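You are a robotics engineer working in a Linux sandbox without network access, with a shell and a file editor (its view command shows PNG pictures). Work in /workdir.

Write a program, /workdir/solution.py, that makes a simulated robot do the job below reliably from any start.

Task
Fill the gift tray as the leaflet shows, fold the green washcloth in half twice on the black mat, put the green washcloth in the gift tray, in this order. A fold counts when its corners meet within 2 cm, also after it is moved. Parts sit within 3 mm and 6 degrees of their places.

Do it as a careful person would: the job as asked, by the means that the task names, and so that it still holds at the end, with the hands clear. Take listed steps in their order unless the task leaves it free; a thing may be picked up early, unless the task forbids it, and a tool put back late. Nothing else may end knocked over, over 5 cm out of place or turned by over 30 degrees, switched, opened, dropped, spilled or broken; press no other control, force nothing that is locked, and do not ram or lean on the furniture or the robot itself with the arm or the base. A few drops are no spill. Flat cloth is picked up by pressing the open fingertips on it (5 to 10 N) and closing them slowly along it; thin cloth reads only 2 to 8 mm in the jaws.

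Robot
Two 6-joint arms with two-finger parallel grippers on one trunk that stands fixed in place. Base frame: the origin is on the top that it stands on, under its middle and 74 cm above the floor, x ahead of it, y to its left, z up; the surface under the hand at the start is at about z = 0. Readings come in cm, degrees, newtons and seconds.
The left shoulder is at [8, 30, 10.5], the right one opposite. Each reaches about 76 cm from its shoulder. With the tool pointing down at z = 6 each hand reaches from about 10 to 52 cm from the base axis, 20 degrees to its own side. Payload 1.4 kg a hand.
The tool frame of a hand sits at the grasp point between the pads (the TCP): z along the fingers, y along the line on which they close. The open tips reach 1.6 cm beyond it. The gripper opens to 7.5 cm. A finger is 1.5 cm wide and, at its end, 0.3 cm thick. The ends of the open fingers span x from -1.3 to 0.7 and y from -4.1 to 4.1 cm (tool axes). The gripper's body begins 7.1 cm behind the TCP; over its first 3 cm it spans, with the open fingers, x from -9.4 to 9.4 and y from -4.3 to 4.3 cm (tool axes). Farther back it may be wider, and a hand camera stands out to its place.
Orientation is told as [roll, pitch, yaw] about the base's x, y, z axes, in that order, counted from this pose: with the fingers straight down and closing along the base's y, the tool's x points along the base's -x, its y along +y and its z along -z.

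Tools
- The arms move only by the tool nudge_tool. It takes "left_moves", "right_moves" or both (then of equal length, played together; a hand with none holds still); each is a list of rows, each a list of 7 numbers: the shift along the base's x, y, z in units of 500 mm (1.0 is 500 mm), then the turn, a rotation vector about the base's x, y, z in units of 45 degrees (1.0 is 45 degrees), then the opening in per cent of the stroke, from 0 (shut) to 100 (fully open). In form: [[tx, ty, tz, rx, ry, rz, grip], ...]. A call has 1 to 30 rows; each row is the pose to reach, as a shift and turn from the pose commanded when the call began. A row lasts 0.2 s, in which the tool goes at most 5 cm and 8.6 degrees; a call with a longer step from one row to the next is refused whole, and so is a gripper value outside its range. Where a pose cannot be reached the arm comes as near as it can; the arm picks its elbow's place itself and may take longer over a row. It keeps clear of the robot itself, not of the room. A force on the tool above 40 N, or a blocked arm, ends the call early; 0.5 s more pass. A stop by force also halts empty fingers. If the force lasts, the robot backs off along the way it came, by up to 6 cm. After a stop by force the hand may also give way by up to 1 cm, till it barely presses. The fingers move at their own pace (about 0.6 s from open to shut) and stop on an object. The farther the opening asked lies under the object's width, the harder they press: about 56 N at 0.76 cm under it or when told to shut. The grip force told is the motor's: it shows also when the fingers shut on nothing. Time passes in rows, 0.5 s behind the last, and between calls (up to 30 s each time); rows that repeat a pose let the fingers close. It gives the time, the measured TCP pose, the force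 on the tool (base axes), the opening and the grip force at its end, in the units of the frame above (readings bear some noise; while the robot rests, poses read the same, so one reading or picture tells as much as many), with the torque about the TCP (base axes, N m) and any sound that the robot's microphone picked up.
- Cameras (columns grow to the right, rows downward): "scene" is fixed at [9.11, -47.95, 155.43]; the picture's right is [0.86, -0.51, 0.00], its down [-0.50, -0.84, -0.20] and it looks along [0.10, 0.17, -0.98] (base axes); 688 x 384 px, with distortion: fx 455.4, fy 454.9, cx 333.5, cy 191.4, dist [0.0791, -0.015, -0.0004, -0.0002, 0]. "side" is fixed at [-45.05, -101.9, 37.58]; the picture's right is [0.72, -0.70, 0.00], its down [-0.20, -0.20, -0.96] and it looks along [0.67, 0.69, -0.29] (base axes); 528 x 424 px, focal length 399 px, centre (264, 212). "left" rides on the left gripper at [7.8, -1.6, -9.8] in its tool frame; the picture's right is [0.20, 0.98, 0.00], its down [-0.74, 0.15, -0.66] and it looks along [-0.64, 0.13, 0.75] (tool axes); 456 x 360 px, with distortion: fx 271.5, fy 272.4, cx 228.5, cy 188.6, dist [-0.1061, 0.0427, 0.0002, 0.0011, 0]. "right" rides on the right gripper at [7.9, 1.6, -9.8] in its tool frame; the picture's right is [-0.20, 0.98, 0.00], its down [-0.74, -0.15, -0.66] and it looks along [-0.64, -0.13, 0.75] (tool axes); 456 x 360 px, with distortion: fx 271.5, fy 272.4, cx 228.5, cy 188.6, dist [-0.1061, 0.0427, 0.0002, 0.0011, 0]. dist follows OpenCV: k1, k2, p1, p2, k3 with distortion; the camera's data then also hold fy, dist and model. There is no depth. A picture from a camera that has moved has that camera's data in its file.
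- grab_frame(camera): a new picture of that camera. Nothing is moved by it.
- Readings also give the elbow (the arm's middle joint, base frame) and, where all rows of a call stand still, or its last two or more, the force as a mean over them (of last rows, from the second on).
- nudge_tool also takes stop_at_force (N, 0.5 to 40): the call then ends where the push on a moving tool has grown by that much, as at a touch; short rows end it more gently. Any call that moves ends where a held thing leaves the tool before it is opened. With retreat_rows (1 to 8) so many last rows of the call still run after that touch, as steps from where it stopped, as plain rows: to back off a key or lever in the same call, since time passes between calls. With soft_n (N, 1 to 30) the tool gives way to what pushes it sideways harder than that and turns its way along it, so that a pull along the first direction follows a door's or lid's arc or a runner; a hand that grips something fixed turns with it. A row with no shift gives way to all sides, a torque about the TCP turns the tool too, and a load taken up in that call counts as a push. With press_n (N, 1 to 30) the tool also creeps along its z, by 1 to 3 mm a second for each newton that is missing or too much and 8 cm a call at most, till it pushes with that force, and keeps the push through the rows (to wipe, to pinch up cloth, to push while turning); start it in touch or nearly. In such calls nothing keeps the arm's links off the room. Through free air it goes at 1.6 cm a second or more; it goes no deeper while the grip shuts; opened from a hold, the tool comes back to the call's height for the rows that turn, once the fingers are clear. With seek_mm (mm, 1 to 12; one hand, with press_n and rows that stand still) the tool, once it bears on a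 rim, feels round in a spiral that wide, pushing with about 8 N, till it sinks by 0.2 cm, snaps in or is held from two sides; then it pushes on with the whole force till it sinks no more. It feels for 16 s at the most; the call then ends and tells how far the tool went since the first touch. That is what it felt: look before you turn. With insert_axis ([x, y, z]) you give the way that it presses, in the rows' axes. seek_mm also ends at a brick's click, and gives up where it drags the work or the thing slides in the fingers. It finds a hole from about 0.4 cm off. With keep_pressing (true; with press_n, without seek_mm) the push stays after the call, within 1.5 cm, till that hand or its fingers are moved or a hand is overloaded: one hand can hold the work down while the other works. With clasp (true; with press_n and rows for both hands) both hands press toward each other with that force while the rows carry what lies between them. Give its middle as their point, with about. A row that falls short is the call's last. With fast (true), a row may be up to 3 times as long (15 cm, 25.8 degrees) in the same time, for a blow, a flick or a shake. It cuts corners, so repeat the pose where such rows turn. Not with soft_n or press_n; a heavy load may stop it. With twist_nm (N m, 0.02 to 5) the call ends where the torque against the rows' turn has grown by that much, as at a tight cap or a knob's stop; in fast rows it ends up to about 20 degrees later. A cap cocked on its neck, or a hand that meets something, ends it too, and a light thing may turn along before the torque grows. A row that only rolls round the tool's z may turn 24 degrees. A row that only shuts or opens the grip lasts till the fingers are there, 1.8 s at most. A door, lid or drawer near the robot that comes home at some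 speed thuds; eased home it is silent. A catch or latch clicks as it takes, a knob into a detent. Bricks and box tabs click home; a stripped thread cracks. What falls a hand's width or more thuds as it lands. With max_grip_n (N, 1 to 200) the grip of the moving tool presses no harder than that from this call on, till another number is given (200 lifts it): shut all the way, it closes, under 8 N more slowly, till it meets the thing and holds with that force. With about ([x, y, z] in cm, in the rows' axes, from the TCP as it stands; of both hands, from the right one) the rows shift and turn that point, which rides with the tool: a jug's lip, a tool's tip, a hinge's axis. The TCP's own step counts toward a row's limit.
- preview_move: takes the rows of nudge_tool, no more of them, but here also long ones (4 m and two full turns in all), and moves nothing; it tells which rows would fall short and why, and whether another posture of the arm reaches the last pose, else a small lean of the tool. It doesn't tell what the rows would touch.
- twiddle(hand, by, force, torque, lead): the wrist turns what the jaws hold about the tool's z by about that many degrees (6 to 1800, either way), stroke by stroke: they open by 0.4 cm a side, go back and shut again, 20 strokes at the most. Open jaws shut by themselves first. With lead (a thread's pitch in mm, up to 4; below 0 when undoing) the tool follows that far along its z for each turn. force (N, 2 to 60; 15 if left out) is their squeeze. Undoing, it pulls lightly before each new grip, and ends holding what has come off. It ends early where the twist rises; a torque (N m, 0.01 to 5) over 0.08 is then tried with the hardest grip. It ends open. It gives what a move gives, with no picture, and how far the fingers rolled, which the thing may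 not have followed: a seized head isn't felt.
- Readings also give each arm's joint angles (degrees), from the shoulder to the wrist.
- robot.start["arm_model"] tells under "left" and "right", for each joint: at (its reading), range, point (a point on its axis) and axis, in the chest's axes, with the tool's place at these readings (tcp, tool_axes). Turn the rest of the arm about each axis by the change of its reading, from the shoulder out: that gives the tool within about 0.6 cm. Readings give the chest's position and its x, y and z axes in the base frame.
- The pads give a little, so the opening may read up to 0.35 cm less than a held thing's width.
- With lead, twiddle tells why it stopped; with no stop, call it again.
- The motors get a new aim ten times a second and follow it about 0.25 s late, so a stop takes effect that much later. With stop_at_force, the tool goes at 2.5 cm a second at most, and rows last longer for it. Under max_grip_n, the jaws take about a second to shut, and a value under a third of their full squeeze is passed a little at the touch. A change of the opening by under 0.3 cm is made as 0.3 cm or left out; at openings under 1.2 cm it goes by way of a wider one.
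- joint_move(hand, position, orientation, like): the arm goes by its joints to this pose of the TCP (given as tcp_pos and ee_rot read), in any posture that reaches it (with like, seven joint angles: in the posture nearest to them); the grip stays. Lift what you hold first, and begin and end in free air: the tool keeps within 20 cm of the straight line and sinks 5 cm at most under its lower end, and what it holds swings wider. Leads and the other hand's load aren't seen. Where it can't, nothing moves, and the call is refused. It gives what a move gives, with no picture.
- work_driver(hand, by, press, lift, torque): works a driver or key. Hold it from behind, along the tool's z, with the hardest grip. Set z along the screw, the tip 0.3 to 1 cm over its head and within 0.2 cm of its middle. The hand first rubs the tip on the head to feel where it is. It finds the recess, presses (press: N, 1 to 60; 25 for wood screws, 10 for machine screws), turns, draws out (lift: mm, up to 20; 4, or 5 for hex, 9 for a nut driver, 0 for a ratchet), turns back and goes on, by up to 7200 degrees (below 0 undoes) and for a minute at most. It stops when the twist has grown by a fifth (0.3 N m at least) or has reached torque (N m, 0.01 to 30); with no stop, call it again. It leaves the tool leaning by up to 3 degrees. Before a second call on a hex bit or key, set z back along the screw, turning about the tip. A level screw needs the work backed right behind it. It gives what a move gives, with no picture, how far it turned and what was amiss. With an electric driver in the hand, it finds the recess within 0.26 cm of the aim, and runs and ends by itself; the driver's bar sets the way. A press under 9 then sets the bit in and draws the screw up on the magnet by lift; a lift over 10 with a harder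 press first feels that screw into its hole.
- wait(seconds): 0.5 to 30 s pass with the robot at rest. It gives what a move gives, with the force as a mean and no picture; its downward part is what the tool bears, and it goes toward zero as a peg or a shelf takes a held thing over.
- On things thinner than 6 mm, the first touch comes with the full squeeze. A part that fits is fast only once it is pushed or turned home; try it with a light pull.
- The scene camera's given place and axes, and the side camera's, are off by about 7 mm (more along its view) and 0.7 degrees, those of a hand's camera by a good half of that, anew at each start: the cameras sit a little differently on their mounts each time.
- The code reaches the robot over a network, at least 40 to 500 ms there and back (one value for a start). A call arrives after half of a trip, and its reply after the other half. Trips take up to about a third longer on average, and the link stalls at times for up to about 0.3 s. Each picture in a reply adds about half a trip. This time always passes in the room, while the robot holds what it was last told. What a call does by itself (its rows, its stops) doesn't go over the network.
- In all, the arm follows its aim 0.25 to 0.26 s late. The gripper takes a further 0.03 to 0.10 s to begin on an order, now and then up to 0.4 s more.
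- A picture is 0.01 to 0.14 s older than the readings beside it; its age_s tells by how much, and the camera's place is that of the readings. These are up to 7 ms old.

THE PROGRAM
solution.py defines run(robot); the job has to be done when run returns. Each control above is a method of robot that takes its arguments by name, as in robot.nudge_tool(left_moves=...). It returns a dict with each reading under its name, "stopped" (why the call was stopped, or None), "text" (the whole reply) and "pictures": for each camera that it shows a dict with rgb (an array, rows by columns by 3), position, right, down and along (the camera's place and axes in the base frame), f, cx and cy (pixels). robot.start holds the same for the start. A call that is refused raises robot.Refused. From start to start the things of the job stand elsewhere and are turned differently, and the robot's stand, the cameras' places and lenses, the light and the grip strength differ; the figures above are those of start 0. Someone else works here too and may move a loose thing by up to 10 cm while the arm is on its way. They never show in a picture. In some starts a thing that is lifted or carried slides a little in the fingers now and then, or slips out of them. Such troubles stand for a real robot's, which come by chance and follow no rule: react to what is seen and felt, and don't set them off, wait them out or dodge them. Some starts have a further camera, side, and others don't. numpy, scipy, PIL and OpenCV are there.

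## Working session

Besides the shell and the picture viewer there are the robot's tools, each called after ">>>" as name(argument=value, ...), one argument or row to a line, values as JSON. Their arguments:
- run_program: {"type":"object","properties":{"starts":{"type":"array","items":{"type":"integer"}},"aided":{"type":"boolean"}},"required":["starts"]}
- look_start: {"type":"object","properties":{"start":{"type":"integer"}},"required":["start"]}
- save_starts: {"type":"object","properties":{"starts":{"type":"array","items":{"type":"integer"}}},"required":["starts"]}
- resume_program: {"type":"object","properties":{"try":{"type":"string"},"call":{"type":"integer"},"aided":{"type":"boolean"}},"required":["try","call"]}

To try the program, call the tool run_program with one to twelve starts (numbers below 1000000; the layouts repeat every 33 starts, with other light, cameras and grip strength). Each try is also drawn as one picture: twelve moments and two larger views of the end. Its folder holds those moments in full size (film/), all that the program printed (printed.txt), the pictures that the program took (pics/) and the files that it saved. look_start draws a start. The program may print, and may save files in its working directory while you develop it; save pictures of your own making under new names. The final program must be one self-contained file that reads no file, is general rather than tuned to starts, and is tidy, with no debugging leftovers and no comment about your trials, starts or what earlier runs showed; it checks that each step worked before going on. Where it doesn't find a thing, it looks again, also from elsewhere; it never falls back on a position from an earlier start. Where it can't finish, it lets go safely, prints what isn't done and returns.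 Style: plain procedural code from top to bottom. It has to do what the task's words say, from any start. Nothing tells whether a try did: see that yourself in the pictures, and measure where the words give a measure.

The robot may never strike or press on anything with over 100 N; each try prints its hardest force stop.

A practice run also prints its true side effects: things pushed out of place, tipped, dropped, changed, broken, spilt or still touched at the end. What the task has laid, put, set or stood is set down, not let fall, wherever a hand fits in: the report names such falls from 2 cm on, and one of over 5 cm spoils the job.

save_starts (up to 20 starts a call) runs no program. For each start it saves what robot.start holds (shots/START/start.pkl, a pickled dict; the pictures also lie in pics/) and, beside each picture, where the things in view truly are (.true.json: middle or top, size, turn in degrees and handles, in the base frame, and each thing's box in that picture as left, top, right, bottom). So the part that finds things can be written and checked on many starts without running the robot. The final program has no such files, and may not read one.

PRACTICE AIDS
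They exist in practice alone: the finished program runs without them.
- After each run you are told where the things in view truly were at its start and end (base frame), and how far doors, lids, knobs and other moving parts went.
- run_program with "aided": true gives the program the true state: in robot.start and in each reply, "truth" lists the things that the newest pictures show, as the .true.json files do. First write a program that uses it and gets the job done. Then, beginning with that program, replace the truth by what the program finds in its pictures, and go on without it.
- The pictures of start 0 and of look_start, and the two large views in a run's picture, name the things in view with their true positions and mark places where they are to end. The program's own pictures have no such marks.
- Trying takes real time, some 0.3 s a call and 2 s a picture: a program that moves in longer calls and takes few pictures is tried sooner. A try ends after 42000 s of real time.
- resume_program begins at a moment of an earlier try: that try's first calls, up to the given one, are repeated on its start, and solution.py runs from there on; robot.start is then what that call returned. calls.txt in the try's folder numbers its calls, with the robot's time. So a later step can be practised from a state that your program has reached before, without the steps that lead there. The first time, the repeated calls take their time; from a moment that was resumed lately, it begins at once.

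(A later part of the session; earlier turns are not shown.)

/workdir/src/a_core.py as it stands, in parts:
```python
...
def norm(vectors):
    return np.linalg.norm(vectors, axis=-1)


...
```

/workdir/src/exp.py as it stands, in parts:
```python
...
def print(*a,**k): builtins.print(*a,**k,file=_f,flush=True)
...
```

>>> run_program(
  starts=[424,425,426,427,428,429,430,431,432,433,434,435],
)

```text
start 424: the program ran to its end; ended at 542 s after 243 calls; force stops 0; side effects: none; picture: runs/039_start424/film.png
truly, at the start (base frame, cm): votive glass middle [5.6, -55.9, 1.8], turned 51.0 degrees; pink votive candle middle [30.5, -72.5, 3.4], turned 38.0 degrees; votive glass middle [14.4, -55.9, 1.8], turned 95.0 degrees; cream votive candle middle [2.8, -47.3, 3.4], turned -3.0 degrees; votive glass middle [36.2, -51.5, 1.8], turned -168.0 degrees; purple votive candle middle [50.4, -58.6, 3.4], turned 89.0 degrees; votive glass middle [50.9, -51.4, 1.8], turned 20.0 degrees; blue votive candle middle [5.8, -66.2, 3.4], turned 65.0 degrees; green washcloth middle [29.9, 1.4, 0.6], its own corners [[14.9, 15.6, 0.6], [15.6, -12.5, 0.6], [44.0, -12.3, 0.6], [43.3, 15.8, 0.6]], 100% lying open; black mat top [29.8, 1.5, 0.3], turned -90.0 degrees; gift tray top [28.8, -28.4, 0.6], turned -90.0 degrees; probe thermometer middle [9.4, -80.0, 0.9], turned 0.0 degrees; jar lid middle [12.2, -88.8, 8.4], turned -150.0 degrees; candle jar middle [12.2, -88.8, 4.5], turned -150.0 degrees; copper tray middle [9.5, -89.5, 0.7], turned -88.0 degrees; plastic beaker middle [4.9, -90.0, 3.5], turned -58.0 degrees
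truly, at the end (base frame, cm): votive glass middle [31.8, -42.3, 3.4], turned 142.0 degrees; pink votive candle middle [19.8, -42.2, 5.5], turned 78.0 degrees; votive glass middle [25.7, -42.4, 3.4], turned 165.0 degrees; cream votive candle middle [25.8, -42.3, 5.5], turned 100.0 degrees; votive glass middle [37.8, -42.3, 3.4], turned -133.0 degrees; purple votive candle middle [31.7, -42.3, 5.5], turned 119.0 degrees; votive glass middle [19.8, -42.3, 3.4], turned 90.0 degrees; blue votive candle middle [37.8, -42.3, 5.5], turned 155.0 degrees; green washcloth middle [29.2, -27.4, 2.1], its own corners [[24.1, -34.4, 3.5], [24.1, -34.7, 0.9], [24.4, -35.4, 1.2], [24.4, -35.2, 2.1]], 25% lying open; black mat top [29.8, 1.5, 0.3], turned -90.0 degrees; gift tray top [28.8, -28.4, 0.6], turned -90.0 degrees; probe thermometer middle [9.4, -80.0, 0.9], turned 0.0 degrees; jar lid middle [12.2, -88.8, 8.4], turned -150.0 degrees; candle jar middle [12.2, -88.8, 4.5], turned -150.0 degrees; gift tray middle [28.8, -32.0, 1.4], turned -90.0 degrees; copper tray middle [9.5, -89.5, 0.7], turned -88.0 degrees
truly, parts that move: unit button slides from 0 (shut) to 1 (open) mm: -0 at the start, -0 to -0 on the way, -0 at the end; hold button slides from 0 (shut) to 1 (open) mm: -0 at the start, -0 to -0 on the way, -0 at the end; power button slides from 0 (shut) to 1 (open) mm: -0 at the start, -0 to -0 on the way, -0 at the end
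Done: the tray is filled and the folded washcloth lies in it.

start 425: the program ran to its end; ended at 451 s after 289 calls; force stops 0; side effects: none; picture: runs/039_start425/film.png
truly, at the start (base frame, cm): votive glass middle [37.6, -60.3, 1.8], turned 96.0 degrees; pink votive candle middle [40.0, -52.7, 3.4], turned 1.0 degrees; votive glass middle [19.3, -59.5, 1.8], turned -60.0 degrees; cream votive candle middle [27.9, -56.9, 3.4], turned 72.0 degrees; votive glass middle [27.1, -70.3, 1.8], turned -16.0 degrees; purple votive candle middle [54.5, -62.4, 3.4], turned -153.0 degrees; votive glass middle [57.0, -51.4, 1.8], turned -6.0 degrees; blue votive candle middle [10.2, -55.3, 3.4], turned -36.0 degrees; green washcloth middle [29.9, 1.4, 0.6], its own corners [[14.9, 15.6, 0.6], [15.6, -12.5, 0.6], [44.0, -12.3, 0.6], [43.3, 15.8, 0.6]], 100% lying open; black mat top [29.8, 1.5, 0.3], turned -90.0 degrees; gift tray top [28.8, -28.4, 0.6], turned -90.0 degrees; probe thermometer middle [9.4, -80.0, 0.9], turned 0.0 degrees; jar lid middle [12.2, -88.8, 8.4], turned -150.0 degrees; candle jar middle [12.2, -88.8, 4.5], turned -150.0 degrees; gift tray middle [28.8, -32.0, 1.4], turned -90.0 degrees; copper tray middle [9.5, -89.5, 0.7], turned -88.0 degrees
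truly, at the end (base frame, cm): votive glass middle [25.8, -42.4, 3.4], turned 141.0 degrees; pink votive candle middle [19.9, -42.3, 5.5], turned 33.0 degrees; votive glass middle [31.8, -42.2, 3.4], turned 11.0 degrees; cream votive candle middle [25.8, -42.4, 5.5], turned 123.0 degrees; votive glass middle [37.9, -42.4, 3.4], turned 46.0 degrees; purple votive candle middle [31.9, -42.2, 5.5], turned -146.0 degrees; votive glass middle [19.8, -42.3, 3.4], turned -50.0 degrees; blue votive candle middle [38.0, -42.3, 5.5], turned 44.0 degrees; green washcloth middle [29.3, -27.4, 2.0], its own corners [[23.3, -35.1, 2.8], [24.5, -34.1, 0.9], [24.6, -35.2, 1.1], [23.9, -35.2, 1.8]], 26% lying open; black mat top [29.8, 1.5, 0.3], turned -90.0 degrees; gift tray top [28.8, -28.4, 0.6], turned -90.0 degrees; probe thermometer middle [9.4, -80.0, 0.9], turned 0.0 degrees; jar lid middle [12.2, -88.8, 8.4], turned -150.0 degrees; candle jar middle [12.2, -88.8, 4.5], turned -150.0 degrees; copper tray middle [9.5, -89.5, 0.7], turned -88.0 degrees; plastic beaker middle [4.9, -90.0, 3.5], turned -58.0 degrees
truly, parts that move: unit button slides from 0 (shut) to 1 (open) mm: -0 at the start, -0 to -0 on the way, -0 at the end; hold button slides from 0 (shut) to 1 (open) mm: -0 at the start, -0 to -0 on the way, -0 at the end; power button slides from 0 (shut) to 1 (open) mm: -0 at the start, -0 to -0 on the way, -0 at the end
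Done: the tray is filled and the folded washcloth lies in it.

start 426: the program ran to its end; ended at 421 s after 235 calls; force stops 0; side effects: none; picture: runs/039_start426/film.png
truly, at the start (base frame, cm): votive glass middle [26.3, -50.9, 1.8], turned 161.0 degrees; pink votive candle middle [10.4, -58.5, 3.4], turned -88.0 degrees; votive glass middle [40.9, -67.8, 1.8], turned 107.0 degrees; cream votive candle middle [48.3, -51.0, 3.4], turned -24.0 degrees; votive glass middle [41.2, -59.8, 1.8], turned -81.0 degrees; purple votive candle middle [19.1, -70.6, 3.4], turned -178.0 degrees; votive glass middle [32.3, -68.2, 1.8], turned -158.0 degrees; blue votive candle middle [40.4, -51.7, 3.4], turned -88.0 degrees; green washcloth middle [29.9, 1.4, 0.6], its own corners [[14.9, 15.6, 0.6], [15.6, -12.5, 0.6], [44.0, -12.3, 0.6], [43.3, 15.8, 0.6]], 100% lying open; black mat top [29.8, 1.5, 0.3], turned -90.0 degrees; gift tray top [28.8, -28.4, 0.6], turned -90.0 degrees; probe thermometer middle [9.4, -80.0, 0.9], turned 0.0 degrees; jar lid middle [12.2, -88.8, 8.4], turned -150.0 degrees; gift tray middle [28.8, -32.0, 1.4], turned -90.0 degrees; candle jar middle [12.2, -88.8, 4.5], turned -150.0 degrees; copper tray middle [9.5, -89.5, 0.7], turned -88.0 degrees
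truly, at the end (base frame, cm): votive glass middle [37.8, -42.2, 3.4], turned -139.0 degrees; pink votive candle middle [19.9, -42.3, 5.5], turned -4.0 degrees; votive glass middle [19.8, -42.3, 3.4], turned 156.0 degrees; cream votive candle middle [25.9, -42.3, 5.5], turned 11.0 degrees; votive glass middle [25.9, -42.2, 3.4], turned -4.0 degrees; purple votive candle middle [31.8, -42.2, 5.5], turned -102.0 degrees; votive glass middle [31.8, -42.3, 3.4], turned -116.0 degrees; blue votive candle middle [37.8, -42.3, 5.5], turned -35.0 degrees; green washcloth middle [28.9, -27.1, 2.0], its own corners [[23.5, -33.7, 3.2], [23.7, -34.6, 0.9], [23.8, -35.2, 1.2], [24.3, -35.3, 1.8]], 26% lying open; black mat top [29.8, 1.5, 0.3], turned -90.0 degrees; gift tray top [28.8, -28.4, 0.6], turned -90.0 degrees; probe thermometer middle [9.4, -80.0, 0.9], turned 0.0 degrees; jar lid middle [12.2, -88.8, 8.4], turned -150.0 degrees; candle jar middle [12.2, -88.8, 4.5], turned -150.0 degrees; gift tray middle [28.8, -32.0, 1.4], turned -90.0 degrees; copper tray middle [9.5, -89.5, 0.7], turned -88.0 degrees
truly, parts that move: hold button slides from 0 (shut) to 1 (open) mm: -0 at the start, -0 to -0 on the way, -0 at the end; unit button slides from 0 (shut) to 1 (open) mm: -0 at the start, -0 to -0 on the way, -0 at the end
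Done: the tray is filled and the folded washcloth lies in it.

start 427: the program ran to its end; ended at 467 s after 252 calls; force stops 0; side effects: none; picture: runs/039_start427/film.png
truly, at the start (base frame, cm): votive glass middle [6.4, -58.5, 1.8], turned 107.0 degrees; pink votive candle middle [22.9, -53.4, 3.4], turned -84.0 degrees; votive glass middle [37.6, -54.0, 1.8], turned -66.0 degrees; cream votive candle middle [4.7, -44.6, 3.4], turned -29.0 degrees; votive glass middle [24.7, -60.5, 1.8], turned -116.0 degrees; purple votive candle middle [52.7, -53.3, 3.4], turned 80.0 degrees; votive glass middle [49.3, -63.8, 1.8], turned 21.0 degrees; blue votive candle middle [33.9, -67.1, 3.4], turned 113.0 degrees; green washcloth middle [29.9, 1.4, 0.6], its own corners [[14.9, 15.6, 0.6], [15.6, -12.5, 0.6], [44.0, -12.3, 0.6], [43.3, 15.8, 0.6]], 100% lying open; black mat top [29.8, 1.5, 0.3], turned -90.0 degrees; gift tray top [28.8, -28.4, 0.6], turned -90.0 degrees; probe thermometer middle [9.4, -80.0, 0.9], turned 0.0 degrees; jar lid middle [12.2, -88.8, 8.4], turned -150.0 degrees; candle jar middle [12.2, -88.8, 4.5], turned -150.0 degrees; gift tray middle [28.8, -32.0, 1.4], turned -90.0 degrees; copper tray middle [9.5, -89.5, 0.7], turned -88.0 degrees
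truly, at the end (base frame, cm): votive glass middle [25.8, -42.2, 3.4], turned -163.0 degrees; pink votive candle middle [19.9, -42.3, 5.5], turned -32.0 degrees; votive glass middle [31.7, -42.3, 3.4], turned -29.0 degrees; cream votive candle middle [25.8, -42.3, 5.5], turned 87.0 degrees; votive glass middle [37.8, -42.3, 3.4], turned -57.0 degrees; purple votive candle middle [31.6, -42.3, 5.5], turned 93.0 degrees; votive glass middle [19.8, -42.3, 3.4], turned 58.0 degrees; blue votive candle middle [37.9, -42.3, 5.5], turned 168.0 degrees; green washcloth middle [29.0, -26.8, 2.1], its own corners [[23.2, -33.8, 3.3], [23.6, -33.4, 0.9], [23.2, -34.3, 1.2], [23.2, -34.1, 1.9]], 26% lying open; black mat top [29.8, 1.5, 0.3], turned -90.0 degrees; gift tray top [28.8, -28.4, 0.6], turned -90.0 degrees; probe thermometer middle [9.4, -80.0, 0.9], turned 0.0 degrees; jar lid middle [12.2, -88.8, 8.4], turned -150.0 degrees; candle jar middle [12.2, -88.8, 4.5], turned -150.0 degrees; copper tray middle [9.5, -89.5, 0.7], turned -88.0 degrees; gift tray middle [28.8, -32.0, 1.4], turned -90.0 degrees
truly, parts that move: unit button slides from 0 (shut) to 1 (open) mm: -0 at the start, -0 to -0 on the way, -0 at the end; hold button slides from 0 (shut) to 1 (open) mm: -0 at the start, -0 to -0 on the way, -0 at the end; power button slides from 0 (shut) to 1 (open) mm: -0 at the start, -0 to -0 on the way, -0 at the end
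Done: the tray is filled and the folded washcloth lies in it.

start 428: the program ran to its end; ended at 386 s after 225 calls; force stops 0; side effects: none; picture: runs/039_start428/film.png
truly, at the start (base frame, cm): votive glass middle [6.6, -61.7, 1.8], turned 54.0 degrees; pink votive candle middle [28.3, -56.4, 3.4], turned -27.0 degrees; votive glass middle [37.4, -64.8, 1.8], turned 26.0 degrees; cream votive candle middle [7.7, -46.2, 3.4], turned 87.0 degrees; votive glass middle [26.0, -71.5, 1.8], turned -13.0 degrees; purple votive candle middle [48.9, -50.2, 3.4], turned -93.0 degrees; votive glass middle [57.6, -52.9, 1.8], turned 99.0 degrees; blue votive candle middle [38.7, -50.5, 3.4], turned 155.0 degrees; green washcloth middle [29.9, 1.4, 0.6], its own corners [[14.9, 15.6, 0.6], [15.6, -12.5, 0.6], [44.0, -12.3, 0.6], [43.3, 15.8, 0.6]], 100% lying open; black mat top [29.8, 1.5, 0.3], turned -90.0 degrees; gift tray top [28.8, -28.4, 0.6], turned -90.0 degrees; probe thermometer middle [9.4, -80.0, 0.9], turned 0.0 degrees; jar lid middle [12.2, -88.8, 8.4], turned -150.0 degrees; candle jar middle [12.2, -88.8, 4.5], turned -150.0 degrees; copper tray middle [9.5, -89.5, 0.7], turned -88.0 degrees; gift tray middle [28.8, -32.0, 1.4], turned -90.0 degrees
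truly, at the end (base frame, cm): votive glass middle [37.7, -42.3, 3.4], turned 146.0 degrees; pink votive candle middle [19.6, -42.2, 5.5], turned 24.0 degrees; votive glass middle [25.7, -42.2, 3.4], turned 75.0 degrees; cream votive candle middle [25.7, -42.2, 5.5], turned -180.0 degrees; votive glass middle [31.7, -42.3, 3.4], turned 52.0 degrees; purple votive candle middle [31.7, -42.1, 5.5], turned -39.0 degrees; votive glass middle [19.7, -42.3, 3.4], turned 77.0 degrees; blue votive candle middle [37.7, -42.3, 5.5], turned -172.0 degrees; green washcloth middle [28.7, -27.5, 1.9], its own corners [[23.3, -34.0, 3.5], [23.2, -34.7, 0.9], [23.1, -34.9, 1.5], [23.8, -35.8, 1.6]], 26% lying open; black mat top [29.8, 1.5, 0.3], turned -90.0 degrees; gift tray top [28.8, -28.4, 0.6], turned -90.0 degrees; probe thermometer middle [9.4, -80.0, 0.9], turned 0.0 degrees; jar lid middle [12.2, -88.8, 8.4], turned -150.0 degrees; candle jar middle [12.2, -88.8, 4.5], turned -150.0 degrees; gift tray middle [28.8, -32.0, 1.4], turned -90.0 degrees; copper tray middle [9.5, -89.5, 0.7], turned -88.0 degrees
truly, parts that move: unit button slides from 0 (shut) to 1 (open) mm: -0 at the start, -0 to -0 on the way, -0 at the end; hold button slides from 0 (shut) to 1 (open) mm: -0 at the start, -0 to -0 on the way, -0 at the end; power button slides from 0 (shut) to 1 (open) mm: -0 at the start, -0 to -0 on the way, -0 at the end
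Done: the tray is filled and the folded washcloth lies in it.

start 429: the program ran to its end; ended at 435 s after 264 calls; force stops 0; side effects: none; picture: runs/039_start429/film.png
truly, at the start (base frame, cm): votive glass middle [7.7, -47.7, 1.8], turned 134.0 degrees; pink votive candle middle [33.8, -69.8, 3.4], turned -14.0 degrees; votive glass middle [26.7, -51.7, 1.8], turned -12.0 degrees; cream votive candle middle [0.6, -60.6, 3.4], turned -79.0 degrees; votive glass middle [47.1, -71.1, 1.8], turned 94.0 degrees; purple votive candle middle [42.2, -52.3, 3.4], turned -54.0 degrees; votive glass middle [55.6, -55.0, 1.8], turned 164.0 degrees; blue votive candle middle [17.2, -70.5, 3.4], turned 107.0 degrees; green washcloth middle [29.9, 1.4, 0.6], its own corners [[14.9, 15.6, 0.6], [15.6, -12.5, 0.6], [44.0, -12.3, 0.6], [43.3, 15.8, 0.6]], 100% lying open; black mat top [29.8, 1.5, 0.3], turned -90.0 degrees; gift tray top [28.8, -28.4, 0.6], turned -90.0 degrees; probe thermometer middle [9.4, -80.0, 0.9], turned 0.0 degrees; jar lid middle [12.2, -88.8, 8.4], turned -150.0 degrees; candle jar middle [12.2, -88.8, 4.5], turned -150.0 degrees; gift tray middle [28.8, -32.0, 1.4], turned -90.0 degrees; copper tray middle [9.5, -89.5, 0.7], turned -88.0 degrees
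truly, at the end (base frame, cm): votive glass middle [31.8, -42.3, 3.4], turned -140.0 degrees; pink votive candle middle [19.8, -42.3, 5.5], turned 22.0 degrees; votive glass middle [37.9, -42.3, 3.4], turned 34.0 degrees; cream votive candle middle [25.8, -42.3, 5.5], turned 22.0 degrees; votive glass middle [19.8, -42.3, 3.4], turned 130.0 degrees; purple votive candle middle [31.8, -42.3, 5.5], turned -22.0 degrees; votive glass middle [25.8, -42.3, 3.4], turned -169.0 degrees; blue votive candle middle [37.9, -42.3, 5.5], turned -177.0 degrees; green washcloth middle [28.9, -27.3, 2.0], its own corners [[23.4, -33.9, 3.2], [23.4, -34.5, 0.9], [24.0, -35.2, 1.1], [24.0, -35.4, 1.6]], 27% lying open; black mat top [29.8, 1.5, 0.3], turned -90.0 degrees; gift tray top [28.8, -28.4, 0.6], turned -90.0 degrees; probe thermometer middle [9.4, -80.0, 0.9], turned 0.0 degrees; jar lid middle [12.2, -88.8, 8.4], turned -150.0 degrees; candle jar middle [12.2, -88.8, 4.5], turned -150.0 degrees; gift tray middle [28.8, -32.0, 1.4], turned -90.0 degrees; copper tray middle [9.5, -89.5, 0.7], turned -88.0 degrees
truly, parts that move: unit button slides from 0 (shut) to 1 (open) mm: -0 at the start, -0 to -0 on the way, -0 at the end; hold button slides from 0 (shut) to 1 (open) mm: -0 at the start, -0 to -0 on the way, -0 at the end; power button slides from 0 (shut) to 1 (open) mm: -0 at the start, -0 to -0 on the way, -0 at the end
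Done: the tray is filled and the folded washcloth lies in it.

start 430: the program ran to its end; ended at 459 s after 253 calls; force stops 0; side effects: none; picture: runs/039_start430/film.png
truly, at the start (base frame, cm): votive glass middle [18.6, -61.1, 1.8], turned -178.0 degrees; pink votive candle middle [31.1, -53.9, 3.4], turned 78.0 degrees; votive glass middle [23.5, -53.9, 1.8], turned -2.0 degrees; cream votive candle middle [37.6, -67.9, 3.4], turned 59.0 degrees; votive glass middle [4.7, -63.2, 1.8], turned 134.0 degrees; purple votive candle middle [21.5, -70.1, 3.4], turned 135.0 degrees; votive glass middle [49.9, -67.6, 1.8], turned 126.0 degrees; blue votive candle middle [44.4, -54.1, 3.4], turned 150.0 degrees; green washcloth middle [29.9, 1.4, 0.6], its own corners [[14.9, 15.6, 0.6], [15.6, -12.5, 0.6], [44.0, -12.3, 0.6], [43.3, 15.8, 0.6]], 100% lying open; black mat top [29.8, 1.5, 0.3], turned -90.0 degrees; gift tray top [28.8, -28.4, 0.6], turned -90.0 degrees; probe thermometer middle [9.4, -80.0, 0.9], turned 0.0 degrees; jar lid middle [12.2, -88.8, 8.4], turned -150.0 degrees; candle jar middle [12.2, -88.8, 4.5], turned -150.0 degrees; copper tray middle [9.5, -89.5, 0.7], turned -88.0 degrees; plastic beaker middle [4.9, -90.0, 3.5], turned -58.0 degrees
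truly, at the end (base frame, cm): votive glass middle [37.8, -42.2, 3.4], turned -115.0 degrees; pink votive candle middle [19.8, -42.1, 5.5], turned 123.0 degrees; votive glass middle [25.8, -42.3, 3.4], turned -2.0 degrees; cream votive candle middle [25.8, -42.2, 5.5], turned 89.0 degrees; votive glass middle [31.8, -42.3, 3.4], turned -133.0 degrees; purple votive candle middle [31.8, -42.4, 5.5], turned -127.0 degrees; votive glass middle [19.8, -42.2, 3.4], turned 152.0 degrees; blue votive candle middle [37.8, -42.3, 5.5], turned -159.0 degrees; green washcloth middle [28.8, -27.4, 2.0], its own corners [[23.7, -34.3, 3.6], [23.8, -34.8, 0.9], [23.3, -35.1, 1.4], [24.5, -35.7, 1.6]], 26% lying open; black mat top [29.8, 1.5, 0.3], turned -90.0 degrees; gift tray top [28.8, -28.4, 0.6], turned -90.0 degrees; probe thermometer middle [9.4, -80.0, 0.9], turned 0.0 degrees; jar lid middle [12.2, -88.8, 8.4], turned -150.0 degrees; candle jar middle [12.2, -88.8, 4.5], turned -150.0 degrees; gift tray middle [28.8, -32.0, 1.4], turned -90.0 degrees; copper tray middle [9.5, -89.5, 0.7], turned -88.0 degrees
truly, parts that move: unit button slides from 0 (shut) to 1 (open) mm: -0 at the start, -0 to -0 on the way, -0 at the end; hold button slides from 0 (shut) to 1 (open) mm: -0 at the start, -0 to -0 on the way, -0 at the end; power button slides from 0 (shut) to 1 (open) mm: -0 at the start, -0 to -0 on the way, -0 at the end
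Done: the tray is filled and the folded washcloth lies in it.

start 431: the program ran to its end; ended at 371 s after 229 calls; force stops 0; side effects: none; picture: runs/039_start431/film.png
truly, at the start (base frame, cm): votive glass middle [9.1, -58.2, 1.8], turned 98.0 degrees; pink votive candle middle [1.6, -66.6, 3.4], turned 9.0 degrees; votive glass middle [25.5, -62.6, 1.8], turned -44.0 degrees; cream votive candle middle [17.4, -52.9, 3.4], turned 138.0 degrees; votive glass middle [48.6, -56.4, 1.8], turned -52.0 degrees; purple votive candle middle [42.6, -66.8, 3.4], turned -61.0 degrees; votive glass middle [38.4, -51.4, 1.8], turned 173.0 degrees; blue votive candle middle [29.7, -54.4, 3.4], turned 44.0 degrees; green washcloth middle [29.9, 1.4, 0.6], its own corners [[14.9, 15.6, 0.6], [15.6, -12.5, 0.6], [44.0, -12.3, 0.6], [43.3, 15.8, 0.6]], 100% lying open; black mat top [29.8, 1.5, 0.3], turned -90.0 degrees; gift tray top [28.8, -28.4, 0.6], turned -90.0 degrees; probe thermometer middle [9.4, -80.0, 0.9], turned 0.0 degrees; jar lid middle [12.2, -88.8, 8.4], turned -150.0 degrees; candle jar middle [12.2, -88.8, 4.5], turned -150.0 degrees; copper tray middle [9.5, -89.5, 0.7], turned -88.0 degrees; plastic beaker middle [4.9, -90.0, 3.5], turned -58.0 degrees
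truly, at the end (base frame, cm): votive glass middle [25.8, -42.2, 3.4], turned -177.0 degrees; pink votive candle middle [19.8, -42.3, 5.5], turned 85.0 degrees; votive glass middle [31.7, -42.3, 3.4], turned 16.0 degrees; cream votive candle middle [25.7, -42.1, 5.5], turned -158.0 degrees; votive glass middle [19.8, -42.4, 3.4], turned -20.0 degrees; purple votive candle middle [31.7, -42.3, 5.5], turned -14.0 degrees; votive glass middle [37.8, -42.3, 3.4], turned -153.0 degrees; blue votive candle middle [37.9, -42.3, 5.5], turned 91.0 degrees; green washcloth middle [28.6, -27.4, 2.0], its own corners [[23.3, -34.2, 3.6], [23.6, -34.7, 0.9], [23.6, -35.5, 1.2], [23.8, -35.7, 1.7]], 26% lying open; black mat top [29.8, 1.5, 0.3], turned -90.0 degrees; gift tray top [28.8, -28.4, 0.6], turned -90.0 degrees; probe thermometer middle [9.4, -80.0, 0.9], turned 0.0 degrees; jar lid middle [12.2, -88.8, 8.4], turned -150.0 degrees; candle jar middle [12.2, -88.8, 4.5], turned -150.0 degrees; gift tray middle [28.8, -32.0, 1.4], turned -90.0 degrees; copper tray middle [9.5, -89.5, 0.7], turned -88.0 degrees
truly, parts that move: unit button slides from 0 (shut) to 1 (open) mm: -0 at the start, -0 to -0 on the way, -0 at the end; hold button slides from 0 (shut) to 1 (open) mm: -0 at the start, -0 to -0 on the way, -0 at the end; power button slides from 0 (shut) to 1 (open) mm: -0 at the start, -0 to -0 on the way, -0 at the end
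Done: the tray is filled and the folded washcloth lies in it.

start 432: the program ran to its end; ended at 473 s after 235 calls; force stops 0; side effects: none; picture: runs/039_start432/film.png
truly, at the start (base frame, cm): votive glass middle [23.8, -60.1, 1.8], turned -84.0 degrees; pink votive candle middle [26.3, -72.8, 3.4], turned 73.0 degrees; votive glass middle [16.4, -54.8, 1.8], turned -17.0 degrees; cream votive candle middle [4.7, -43.8, 3.4], turned -159.0 degrees; votive glass middle [38.2, -68.9, 1.8], turned -93.0 degrees; purple votive candle middle [31.1, -50.9, 3.4], turned 126.0 degrees; votive glass middle [59.6, -54.2, 1.8], turned -100.0 degrees; blue votive candle middle [13.4, -63.0, 3.4], turned 2.0 degrees; green washcloth middle [29.9, 1.4, 0.6], its own corners [[14.9, 15.6, 0.6], [15.6, -12.5, 0.6], [44.0, -12.3, 0.6], [43.3, 15.8, 0.6]], 100% lying open; black mat top [29.8, 1.5, 0.3], turned -90.0 degrees; gift tray top [28.8, -28.4, 0.6], turned -90.0 degrees; gift tray middle [28.8, -32.0, 1.4], turned -90.0 degrees; leaflet middle [56.7, -25.0, 13.3], turned -90.0 degrees; candle lid middle [72.8, -39.0, 8.2], turned 110.0 degrees; finished candle middle [72.8, -39.0, 4.3], turned 110.0 degrees; hot plate plug middle [76.2, 23.0, 6.2], turned 90.0 degrees
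truly, at the end (base frame, cm): votive glass middle [37.8, -42.3, 3.4], turned -25.0 degrees; pink votive candle middle [19.8, -42.4, 5.5], turned 119.0 degrees; votive glass middle [31.8, -42.3, 3.4], turned 71.0 degrees; cream votive candle middle [25.8, -42.3, 5.5], turned -67.0 degrees; votive glass middle [25.7, -42.3, 3.4], turned -42.0 degrees; purple votive candle middle [31.8, -42.3, 5.5], turned 168.0 degrees; votive glass middle [19.8, -42.4, 3.4], turned -102.0 degrees; blue votive candle middle [37.8, -42.3, 5.5], turned 80.0 degrees; green washcloth middle [28.8, -27.3, 2.0], its own corners [[23.6, -34.1, 3.5], [23.8, -34.9, 0.9], [23.8, -35.4, 1.3], [24.5, -35.5, 1.8]], 26% lying open; black mat top [29.8, 1.5, 0.3], turned -90.0 degrees; gift tray top [28.8, -28.4, 0.6], turned -90.0 degrees; leaflet middle [56.7, -25.0, 13.3], turned -90.0 degrees; gift tray middle [28.8, -32.0, 1.4], turned -90.0 degrees; candle lid middle [72.8, -39.0, 8.2], turned 110.0 degrees; finished candle middle [72.8, -39.0, 4.3], turned 110.0 degrees; hot plate plug middle [76.2, 23.0, 6.2], turned 90.0 degrees
truly, parts that move: unit button slides from 0 (shut) to 1 (open) mm: -0 at the start, -0 to -0 on the way, -0 at the end; hold button slides from 0 (shut) to 1 (open) mm: -0 at the start, -0 to -0 on the way, -0 at the end; power button slides from 0 (shut) to 1 (open) mm: -0 at the start, -0 to -0 on the way, -0 at the end
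Done: the tray is filled and the folded washcloth lies in it.

start 433: the program ran to its end; ended at 392 s after 219 calls; force stops 0; side effects: none; picture: runs/039_start433/film.png
truly, at the start (base frame, cm): votive glass middle [38.4, -58.1, 1.8], turned 178.0 degrees; pink votive candle middle [18.3, -58.5, 3.4], turned -116.0 degrees; votive glass middle [27.6, -54.5, 1.8], turned 91.0 degrees; cream votive candle middle [10.5, -67.3, 3.4], turned 68.0 degrees; votive glass middle [32.3, -68.3, 1.8], turned -134.0 degrees; purple votive candle middle [0.5, -45.8, 3.4], turned 48.0 degrees; votive glass middle [49.9, -64.0, 1.8], turned 133.0 degrees; blue votive candle middle [46.8, -55.6, 3.4], turned -12.0 degrees; green washcloth middle [29.9, 1.4, 0.6], its own corners [[14.9, 15.6, 0.6], [15.6, -12.5, 0.6], [44.0, -12.3, 0.6], [43.3, 15.8, 0.6]], 100% lying open; black mat top [29.8, 1.5, 0.3], turned -90.0 degrees; gift tray top [28.8, -28.4, 0.6], turned -90.0 degrees; probe thermometer middle [9.4, -80.0, 0.9], turned 0.0 degrees; jar lid middle [12.2, -88.8, 8.4], turned -150.0 degrees; candle jar middle [12.2, -88.8, 4.5], turned -150.0 degrees; gift tray middle [28.8, -32.0, 1.4], turned -90.0 degrees; copper tray middle [9.5, -89.5, 0.7], turned -88.0 degrees
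truly, at the end (base frame, cm): votive glass middle [25.9, -42.3, 3.4], turned -120.0 degrees; pink votive candle middle [19.8, -42.3, 5.5], turned -47.0 degrees; votive glass middle [37.8, -42.3, 3.4], turned 141.0 degrees; cream votive candle middle [25.8, -42.3, 5.5], turned 152.0 degrees; votive glass middle [31.7, -42.3, 3.4], turned -77.0 degrees; purple votive candle middle [31.7, -42.3, 5.5], turned 159.0 degrees; votive glass middle [19.8, -42.3, 3.4], turned 168.0 degrees; blue votive candle middle [37.7, -42.3, 5.5], turned 21.0 degrees; green washcloth middle [28.9, -27.0, 2.0], its own corners [[23.7, -34.1, 3.6], [23.6, -34.3, 0.9], [23.5, -35.0, 1.2], [24.2, -35.0, 1.8]], 26% lying open; black mat top [29.8, 1.5, 0.3], turned -90.0 degrees; gift tray top [28.8, -28.4, 0.6], turned -90.0 degrees; probe thermometer middle [9.4, -80.0, 0.9], turned 0.0 degrees; jar lid middle [12.2, -88.8, 8.4], turned -150.0 degrees; candle jar middle [12.2, -88.8, 4.5], turned -150.0 degrees; gift tray middle [28.8, -32.0, 1.4], turned -90.0 degrees; copper tray middle [9.5, -89.5, 0.7], turned -88.0 degrees
truly, parts that move: unit button slides from 0 (shut) to 1 (open) mm: -0 at the start, -0 to -0 on the way, -0 at the end; hold button slides from 0 (shut) to 1 (open) mm: -0 at the start, -0 to -0 on the way, -0 at the end; power button slides from 0 (shut) to 1 (open) mm: -0 at the start, -0 to -0 on the way, -0 at the end
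Done: the tray is filled and the folded washcloth lies in it.

start 434: the program ran to its end; ended at 374 s after 247 calls; force stops 0; side effects: none; picture: runs/039_start434/film.png
truly, at the start (base frame, cm): votive glass middle [11.6, -52.6, 1.8], turned 13.0 degrees; pink votive candle middle [46.2, -62.8, 3.4], turned 101.0 degrees; votive glass middle [7.1, -68.6, 1.8], turned 125.0 degrees; cream votive candle middle [4.0, -57.5, 3.4], turned -178.0 degrees; votive glass middle [36.8, -61.2, 1.8], turned -93.0 degrees; purple votive candle middle [43.3, -51.9, 3.4], turned -59.0 degrees; votive glass middle [28.4, -51.6, 1.8], turned -54.0 degrees; blue votive candle middle [36.7, -68.7, 3.4], turned -7.0 degrees; green washcloth middle [29.9, 1.4, 0.6], its own corners [[14.9, 15.6, 0.6], [15.6, -12.5, 0.6], [44.0, -12.3, 0.6], [43.3, 15.8, 0.6]], 100% lying open; black mat top [29.8, 1.5, 0.3], turned -90.0 degrees; gift tray top [28.8, -28.4, 0.6], turned -90.0 degrees; probe thermometer middle [9.4, -80.0, 0.9], turned 0.0 degrees; jar lid middle [12.2, -88.8, 8.4], turned -150.0 degrees; candle jar middle [12.2, -88.8, 4.5], turned -150.0 degrees; copper tray middle [9.5, -89.5, 0.7], turned -88.0 degrees; plastic beaker middle [4.9, -90.0, 3.5], turned -58.0 degrees
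truly, at the end (base frame, cm): votive glass middle [25.9, -42.3, 3.4], turned 88.0 degrees; pink votive candle middle [19.9, -42.4, 5.5], turned 142.0 degrees; votive glass middle [31.9, -42.4, 3.4], turned -147.0 degrees; cream votive candle middle [26.0, -42.3, 5.5], turned -85.0 degrees; votive glass middle [19.9, -42.4, 3.4], turned -11.0 degrees; purple votive candle middle [31.9, -42.4, 5.5], turned -10.0 degrees; votive glass middle [37.8, -42.4, 3.4], turned -12.0 degrees; blue votive candle middle [37.8, -42.3, 5.5], turned 62.0 degrees; green washcloth middle [29.0, -26.8, 2.1], its own corners [[24.1, -33.7, 3.5], [24.0, -34.3, 0.9], [23.5, -34.9, 1.4], [24.4, -34.9, 1.8]], 26% lying open; black mat top [29.8, 1.5, 0.3], turned -90.0 degrees; gift tray top [28.8, -28.4, 0.6], turned -90.0 degrees; probe thermometer middle [9.4, -80.0, 0.9], turned 0.0 degrees; jar lid middle [12.2, -88.8, 8.4], turned -150.0 degrees; candle jar middle [12.2, -88.8, 4.5], turned -150.0 degrees; copper tray middle [9.5, -89.5, 0.7], turned -88.0 degrees; gift tray middle [28.8, -32.0, 1.4], turned -90.0 degrees
truly, parts that move: unit button slides from 0 (shut) to 1 (open) mm: -0 at the start, -0 to -0 on the way, -0 at the end; hold button slides from 0 (shut) to 1 (open) mm: -0 at the start, -0 to -0 on the way, -0 at the end; power button slides from 0 (shut) to 1 (open) mm: -0 at the start, -0 to -0 on the way, -0 at the end
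Done: the tray is filled and the folded washcloth lies in it.

start 435: the program ran to its end; ended at 494 s after 251 calls; force stops 0; side effects: none; picture: runs/039_start435/film.png
truly, at the start (base frame, cm): votive glass middle [4.0, -52.3, 1.8], turned -139.0 degrees; pink votive candle middle [17.9, -57.4, 3.4], turned 171.0 degrees; votive glass middle [14.0, -69.7, 1.8], turned -167.0 degrees; cream votive candle middle [30.6, -65.8, 3.4], turned -22.0 degrees; votive glass middle [45.8, -52.8, 1.8], turned 134.0 degrees; purple votive candle middle [41.5, -61.1, 3.4], turned -179.0 degrees; votive glass middle [59.2, -58.8, 1.8], turned 82.0 degrees; blue votive candle middle [33.8, -53.7, 3.4], turned 147.0 degrees; green washcloth middle [29.9, 1.4, 0.6], its own corners [[14.9, 15.6, 0.6], [15.6, -12.5, 0.6], [44.0, -12.3, 0.6], [43.3, 15.8, 0.6]], 100% lying open; black mat top [29.8, 1.5, 0.3], turned -90.0 degrees; gift tray top [28.8, -28.4, 0.6], turned -90.0 degrees; probe thermometer middle [9.4, -80.0, 0.9], turned 0.0 degrees; jar lid middle [12.2, -88.8, 8.4], turned -150.0 degrees; candle jar middle [12.2, -88.8, 4.5], turned -150.0 degrees; copper tray middle [9.5, -89.5, 0.7], turned -88.0 degrees; plastic beaker middle [4.9, -90.0, 3.5], turned -58.0 degrees
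truly, at the end (base frame, cm): votive glass middle [25.8, -42.4, 3.4], turned -8.0 degrees; pink votive candle middle [19.8, -42.3, 5.5], turned -114.0 degrees; votive glass middle [37.8, -42.3, 3.4], turned -90.0 degrees; cream votive candle middle [25.8, -42.3, 5.5], turned 14.0 degrees; votive glass middle [31.8, -42.3, 3.4], turned 164.0 degrees; purple votive candle middle [31.8, -42.3, 5.5], turned -138.0 degrees; votive glass middle [19.8, -42.3, 3.4], turned 100.0 degrees; blue votive candle middle [37.7, -42.2, 5.5], turned -169.0 degrees; green washcloth middle [28.5, -27.4, 2.0], its own corners [[24.1, -34.1, 3.1], [23.4, -34.9, 0.9], [23.6, -35.8, 1.1], [23.8, -35.8, 2.1]], 27% lying open; black mat top [29.8, 1.5, 0.3], turned -90.0 degrees; gift tray top [28.8, -28.4, 0.6], turned -90.0 degrees; probe thermometer middle [9.4, -80.0, 0.9], turned 0.0 degrees; jar lid middle [12.2, -88.8, 8.4], turned -150.0 degrees; candle jar middle [12.2, -88.8, 4.5], turned -150.0 degrees; copper tray middle [9.5, -89.5, 0.7], turned -88.0 degrees; plastic beaker middle [4.9, -90.0, 3.5], turned -58.0 degrees
truly, parts that move: unit button slides from 0 (shut) to 1 (open) mm: -0 at the start, -0 to -0 on the way, -0 at the end; hold button slides from 0 (shut) to 1 (open) mm: -0 at the start, -0 to -0 on the way, -0 at the end; power button slides from 0 (shut) to 1 (open) mm: -0 at the start, -0 to -0 on the way, -0 at the end
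Done: the tray is filled and the folded washcloth lies in it.
```

```bash
cd /workdir && cat > t95.py <<'EOF'
import numpy as np, itertools
C = {
424:[[24.1,-34.4,3.5],[24.1,-34.7,.9],[24.4,-35.4,1.2],[24.4,-35.2,2.1]],
425:[[23.3,-35.1,2.8],[24.5,-34.1,.9],[24.6,-35.2,1.1],[23.9,-35.2,1.8]],
426:[[23.5,-33.7,3.2],[23.7,-34.6,.9],[23.8,-35.2,1.2],[24.3,-35.3,1.8]],
427:[[23.2,-33.8,3.3],[23.6,-33.4,.9],[23.2,-34.3,1.2],[23.2,-34.1,1.9]],
428:[[23.3,-34.0,3.5],[23.2,-34.7,.9],[23.1,-34.9,1.5],[23.8,-35.8,1.6]],
429:[[23.4,-33.9,3.2],[23.4,-34.5,.9],[24.0,-35.2,1.1],[24.0,-35.4,1.6]],
430:[[23.7,-34.3,3.6],[23.8,-34.8,.9],[23.3,-35.1,1.4],[24.5,-35.7,1.6]],
431:[[23.3,-34.2,3.6],[23.6,-34.7,.9],[23.6,-35.5,1.2],[23.8,-35.7,1.7]],
432:[[23.6,-34.1,3.5],[23.8,-34.9,.9],[23.8,-35.4,1.3],[24.5,-35.5,1.8]],
433:[[23.7,-34.1,3.6],[23.6,-34.3,.9],[23.5,-35.0,1.2],[24.2,-35.0,1.8]],
434:[[24.1,-33.7,3.5],[24.0,-34.3,.9],[23.5,-34.9,1.4],[24.4,-34.9,1.8]],
435:[[24.1,-34.1,3.1],[23.4,-34.9,.9],[23.6,-35.8,1.1],[23.8,-35.8,2.1]]}
for s,c in C.items():
    c=np.array(c)
    d2=max(np.linalg.norm(a[:2]-b[:2]) for a,b in itertools.combinations(c,2))
    d3=max(np.linalg.norm(a-b) for a,b in itertools.combinations(c,2))
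    adj=[np.linalg.norm(c[i]-c[j]) for i,j in ((0,3),(1,2),(0,1),(3,2))]
    print(s,'2D %.2f 3D %.2f'%(d2,d3),np.round(adj,2))
EOF
python3 t95.py
```

```text
424 2D 1.04 3D 2.62 [1.64 0.82 2.62 0.92]
425 2D 1.56 3D 2.46 [1.17 1.12 2.46 0.99]
426 2D 1.79 3D 2.52 [2.27 0.68 2.48 0.79]
427 2D 0.98 3D 2.47 [1.43 1.03 2.47 0.73]
428 2D 1.87 3D 2.69 [2.66 0.64 2.69 1.14]
429 2D 1.62 3D 2.54 [2.27 0.94 2.38 0.54]
430 2D 1.61 3D 2.75 [2.57 0.77 2.75 1.36]
431 2D 1.58 3D 2.76 [2.47 0.85 2.76 0.57]
432 2D 1.66 3D 2.73 [2.38 0.64 2.73 0.87]
433 2D 1.03 3D 2.71 [2.07 0.77 2.71 0.92]
434 2D 1.34 3D 2.67 [2.1  0.93 2.67 0.98]
435 2D 1.77 3D 2.67 [1.99 0.94 2.44 1.02]
```

View /workdir/runs/039_start428/film.png

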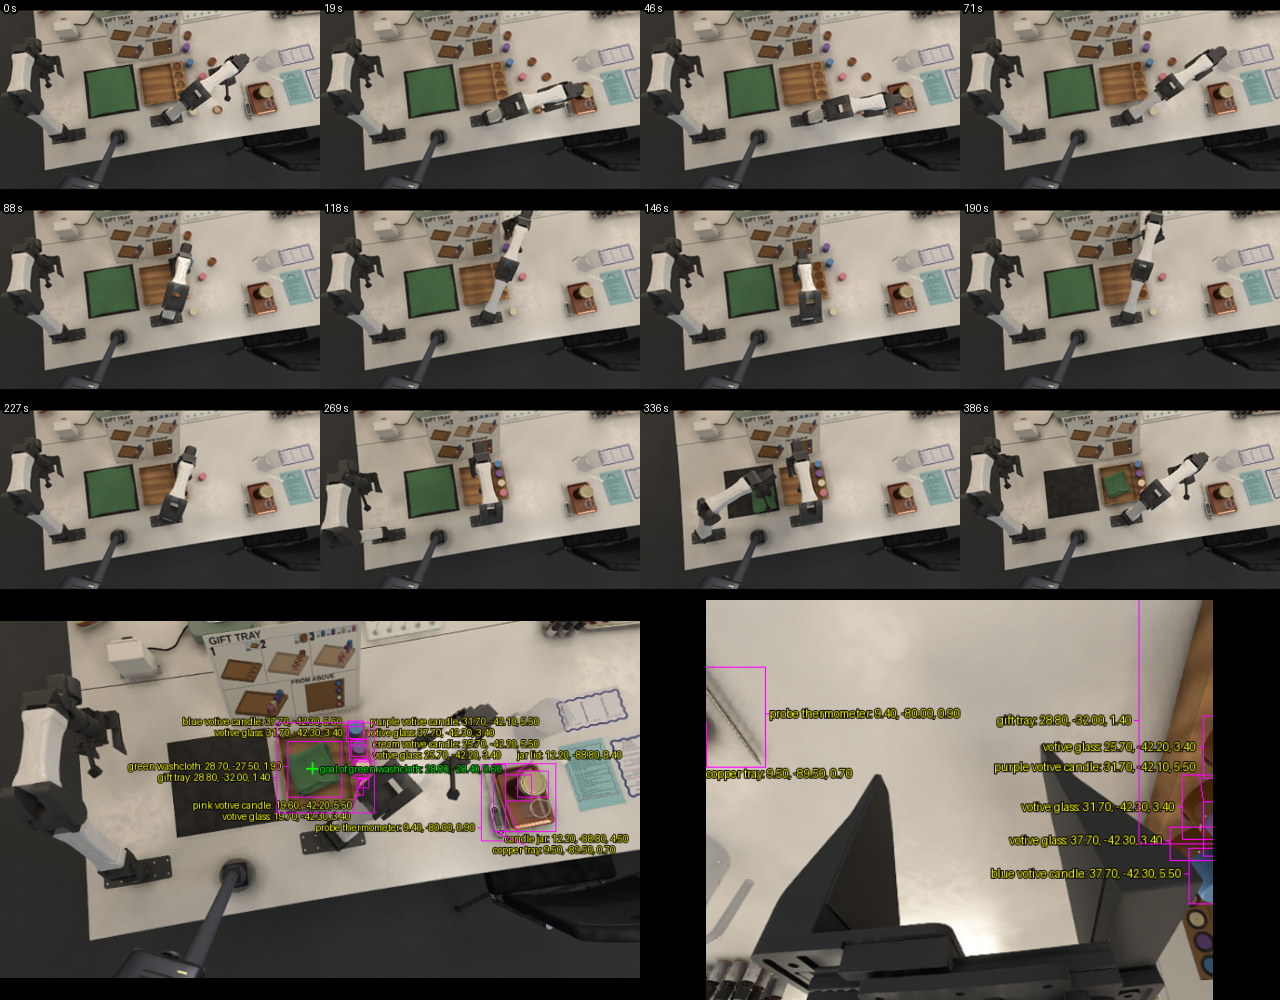

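```bash
cd /workdir && cat sm.py | head -70; cat src/x11.py; grep -n "PINCHES\|STRETCHED\|SPLAY\|SPARE\|USUAL_DRAG\|LAST_DROP\|TWIST\|PINCH_ATTEMPTS" src/a_core.py; sed -n '/^PINCHES/,/^$/p' src/a_core.py
```

```text
# sm.py RUN [c|p]: summary of cloth / parts
import sys,re,glob,numpy as np
np.set_printoptions(precision=1,suppress=True,linewidth=200)
f=lambda a:' '.join('%.1f'%x for x in np.ravel(a))
for d in sorted(glob.glob('runs/%s_*'%sys.argv[1]),key=lambda d:int(d.split('start')[1].split('_')[0])):
    o=[]; nb=0
    for l in open(d+'/out.txt'):
        if 'c' in sys.argv[2]:
            if l.startswith('VARIANT'): o.append(l[8:].strip())
            if l.startswith('pinched'): o.append('g'+'/'.join(re.findall(r'\]\), ([\d.]+)\)',l)))
            if l.startswith('SEEN') and l[5] in'24' and 'TRUE' in l:
                c=np.array(eval(l.split('TRUE')[1].split('f1')[0]))
                if l[5]=='2': o.append('F1(%s|%s)'%(f((c[3]-c[0])[:2]),f((c[2]-c[1])[:2])))
                else: o.append('[%s|%s|%s]=%s'%(*[f((c[k]-c[1])[:2]) for k in(0,2,3)],l.split('all')[1].strip()))
            if l.startswith('WIPE'): o.append('\n      '+l.strip())
        if 'p' in sys.argv[2]:
            if l.startswith('took'): o.append(l.split()[1][:2]+('' if 'True' in l else '-'))
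            if l.startswith('bring'): nb+=1
            if l.startswith('lowered'): o.append('%d:%s'%(nb,l.split()[-1])); nb=0
            if l.startswith('sought'): o.append('S'+l.split()[-1])
        if l.startswith('PRINT') or 'Error' in l: o.append(l.strip())
        if 'force on the tool passed' in l or 'blocked' in l: o.append('STOP'+l.split()[0])
    print(d.split('start')[1],*o)
def cloth_only(robot):
    start_up(robot)
    find_tray_and_mat(); study_tray()
    state.parts[:] = []
    for kind in ('glass',) + CANDLES:
        for t in true('votive glass' if kind == 'glass' else kind + ' votive candle'):
            state.parts.append(SimpleNamespace(kind=kind, foot=np.r_[t['centre'][:2], 0], axis=UP, loose=True, blur=0))
    put_in_tray(second_fold(first_fold(see_cloth(on_mat(CORNER_SIGNS * CLOTH_SIZE / 2 + UP * MAT_SIZE[2]), 1))))
MAIN = cloth_only
62:PINCHES = {
69:PINCH_ATTEMPTS = 5
72:SPLAY = 0.07
75:STRETCHED = SimpleNamespace(lead=0.12, depth=0.3, shift=0.25)
78:SPARE = 0.8
81:USUAL_DRAG = 1.2
84:LAST_DROP = 1.5
87:TWIST = 5
PINCHES = {
    1: SimpleNamespace(depth=3.2, margin=1.1, pile=0.3, tilt=5, lead=0.055,
                       lean=18, force=7, gap=0.29, hold=0.12),
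    2: SimpleNamespace(depth=3.6, margin=1.4, pile=0.5, tilt=10, lead=0.05,
                       lean=3, force=7, gap=0.55, hold=0.5),
    4: SimpleNamespace(depth=5.2, margin=1.3, pile=1.25, tilt=22, lead=0.11,
                       lean=5, force=4, gap=0.62, hold=0.12)}
PINCH_ATTEMPTS = 5
```

```bash
cd /workdir && ls runs | sed 's/_start.*//' | sort | uniq -c | tail -18; grep -v "^ *$" runs/036_start408/out.txt | grep -n "SEEN\|hover\|touch\|pinched\|held\|target\|landed\|down\|aloft\|laid\|opened\|above" | cut -c1-330 | tail -32
```

```text
     12 016
     10 017
     12 018
     12 019
     12 020
      1 021
     12 022
     12 023
     12 024
     12 025
     12 026
     12 027
     12 028
     12 029
     12 030
     12 036
     12 037
     12 039
385:#245 pic left look_from<look_down_on<find_corner
387:#247 pic left look_from<look_down_on<find_corner
390:#250 pic right look_from<look_down_on<find_corner
392:#252 pic right look_from<look_down_on<find_corner
393:SEEN 2 [ 15.43  15.66  16.2  -12.47  29.97 -12.62  29.04  15.03] [28.14 13.78 27.67 13.62] TRUE [[15.4, 15.7, 0.6], [16.1, -12.5, 0.6], [16.4, -13.0, 1.7], [15.3, 14.5, 1.9]] f1 1.2 0.6 all 28.7
396:#255 pic left hover<take_cloth<second_fold
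397:hover left lean 3 3 True off 0.45 open 4.95+0.0 reg 1.00 71
400:touch [-0.09 -0.27  0.17]
402:pinched (array([-0.1 ,  0.37,  0.47]), 0.84)
404:held  TRUE [[17.0, 15.0, 1.8], [16.1, -12.5, 0.6], [16.4, -12.9, 1.8], [16.0, 13.6, 4.0]] f1 1.7 0.5 all 27.9
407:target left False [ 1.7 -0.4  0. ]
409:above (array([ 0.1 , -0.14,  0.06]), 0.74)
411:landed (array([ 0.26, -0.33,  0.36]), 0.72)
413:down  TRUE [[17.1, -6.8, 3.3], [16.1, -12.5, 0.6], [16.3, -13.0, 1.5], [17.0, -11.8, 4.6]] f1 5.0 0.5 all 6.3
416:#267 pic left look_from<look_down_on<find_corner
418:#269 pic left look_from<look_down_on<find_corner
421:#272 pic right look_from<look_down_on<find_corner
423:#274 pic right look_from<look_down_on<find_corner
424:SEEN 4 [ 14.98  -0.1   16.31 -12.69  29.61 -12.75  29.03   0.67] [12.66 13.3  13.44 14.07] TRUE [[17.2, -12.2, 3.1], [16.1, -12.5, 0.6], [16.2, -13.0, 1.2], [16.6, -12.9, 1.8]] f1 0.9 0.5 all 1.3
426:#276 pic right hover<take_cloth<put_in_tray
427:hover right lean 6 6 True off -0.05 open 6.50+0.0 reg 0.98 118
430:touch [0.01 0.03 0.26]
432:pinched (array([ 0.66, -0.29,  1.05]), 1.25)
434:held  TRUE [[17.0, -9.0, 4.9], [17.1, -9.2, 1.0], [17.1, -9.6, 1.7], [17.3, -9.8, 2.5]] f1 0.9 0.4 all 0.9
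437:aloft 1.18  TRUE [[22.6, -22.9, 11.7], [22.4, -23.6, 8.0], [22.3, -23.9, 8.8], [22.6, -24.0, 9.5]] f1 1.1 0.3 all 1.1
441:laid [-0.12  0.36  0.26] 1.15  TRUE [[23.6, -29.9, 5.8], [23.4, -31.2, 2.2], [23.2, -31.2, 3.0], [23.6, -31.3, 3.8]] f1 1.4 0.2 all 1.4
444:opened  TRUE [[23.4, -32.0, 5.0], [23.4, -33.8, 0.9], [23.0, -34.7, 1.1], [23.5, -34.3, 2.0]] f1 2.3 1.0 all 2.7
447:#290 pic right look_from<look_down_on<find_corner
449:#292 pic right look_from<look_down_on<find_corner
451:#294 pic right look_from<look_down_on<find_corner
453:#296 pic right look_from<look_down_on<find_corner
454:SEEN 4 [ 21.81 -21.92  23.14 -34.57  37.   -31.9   35.24 -20.39] [12.72 14.11 11.64 13.52] TRUE [[23.8, -34.1, 3.7], [23.4, -34.0, 0.9], [23.2, -35.0, 1.1], [23.7, -34.7, 1.8]] f1 0.6 1.0 all 1.1
```

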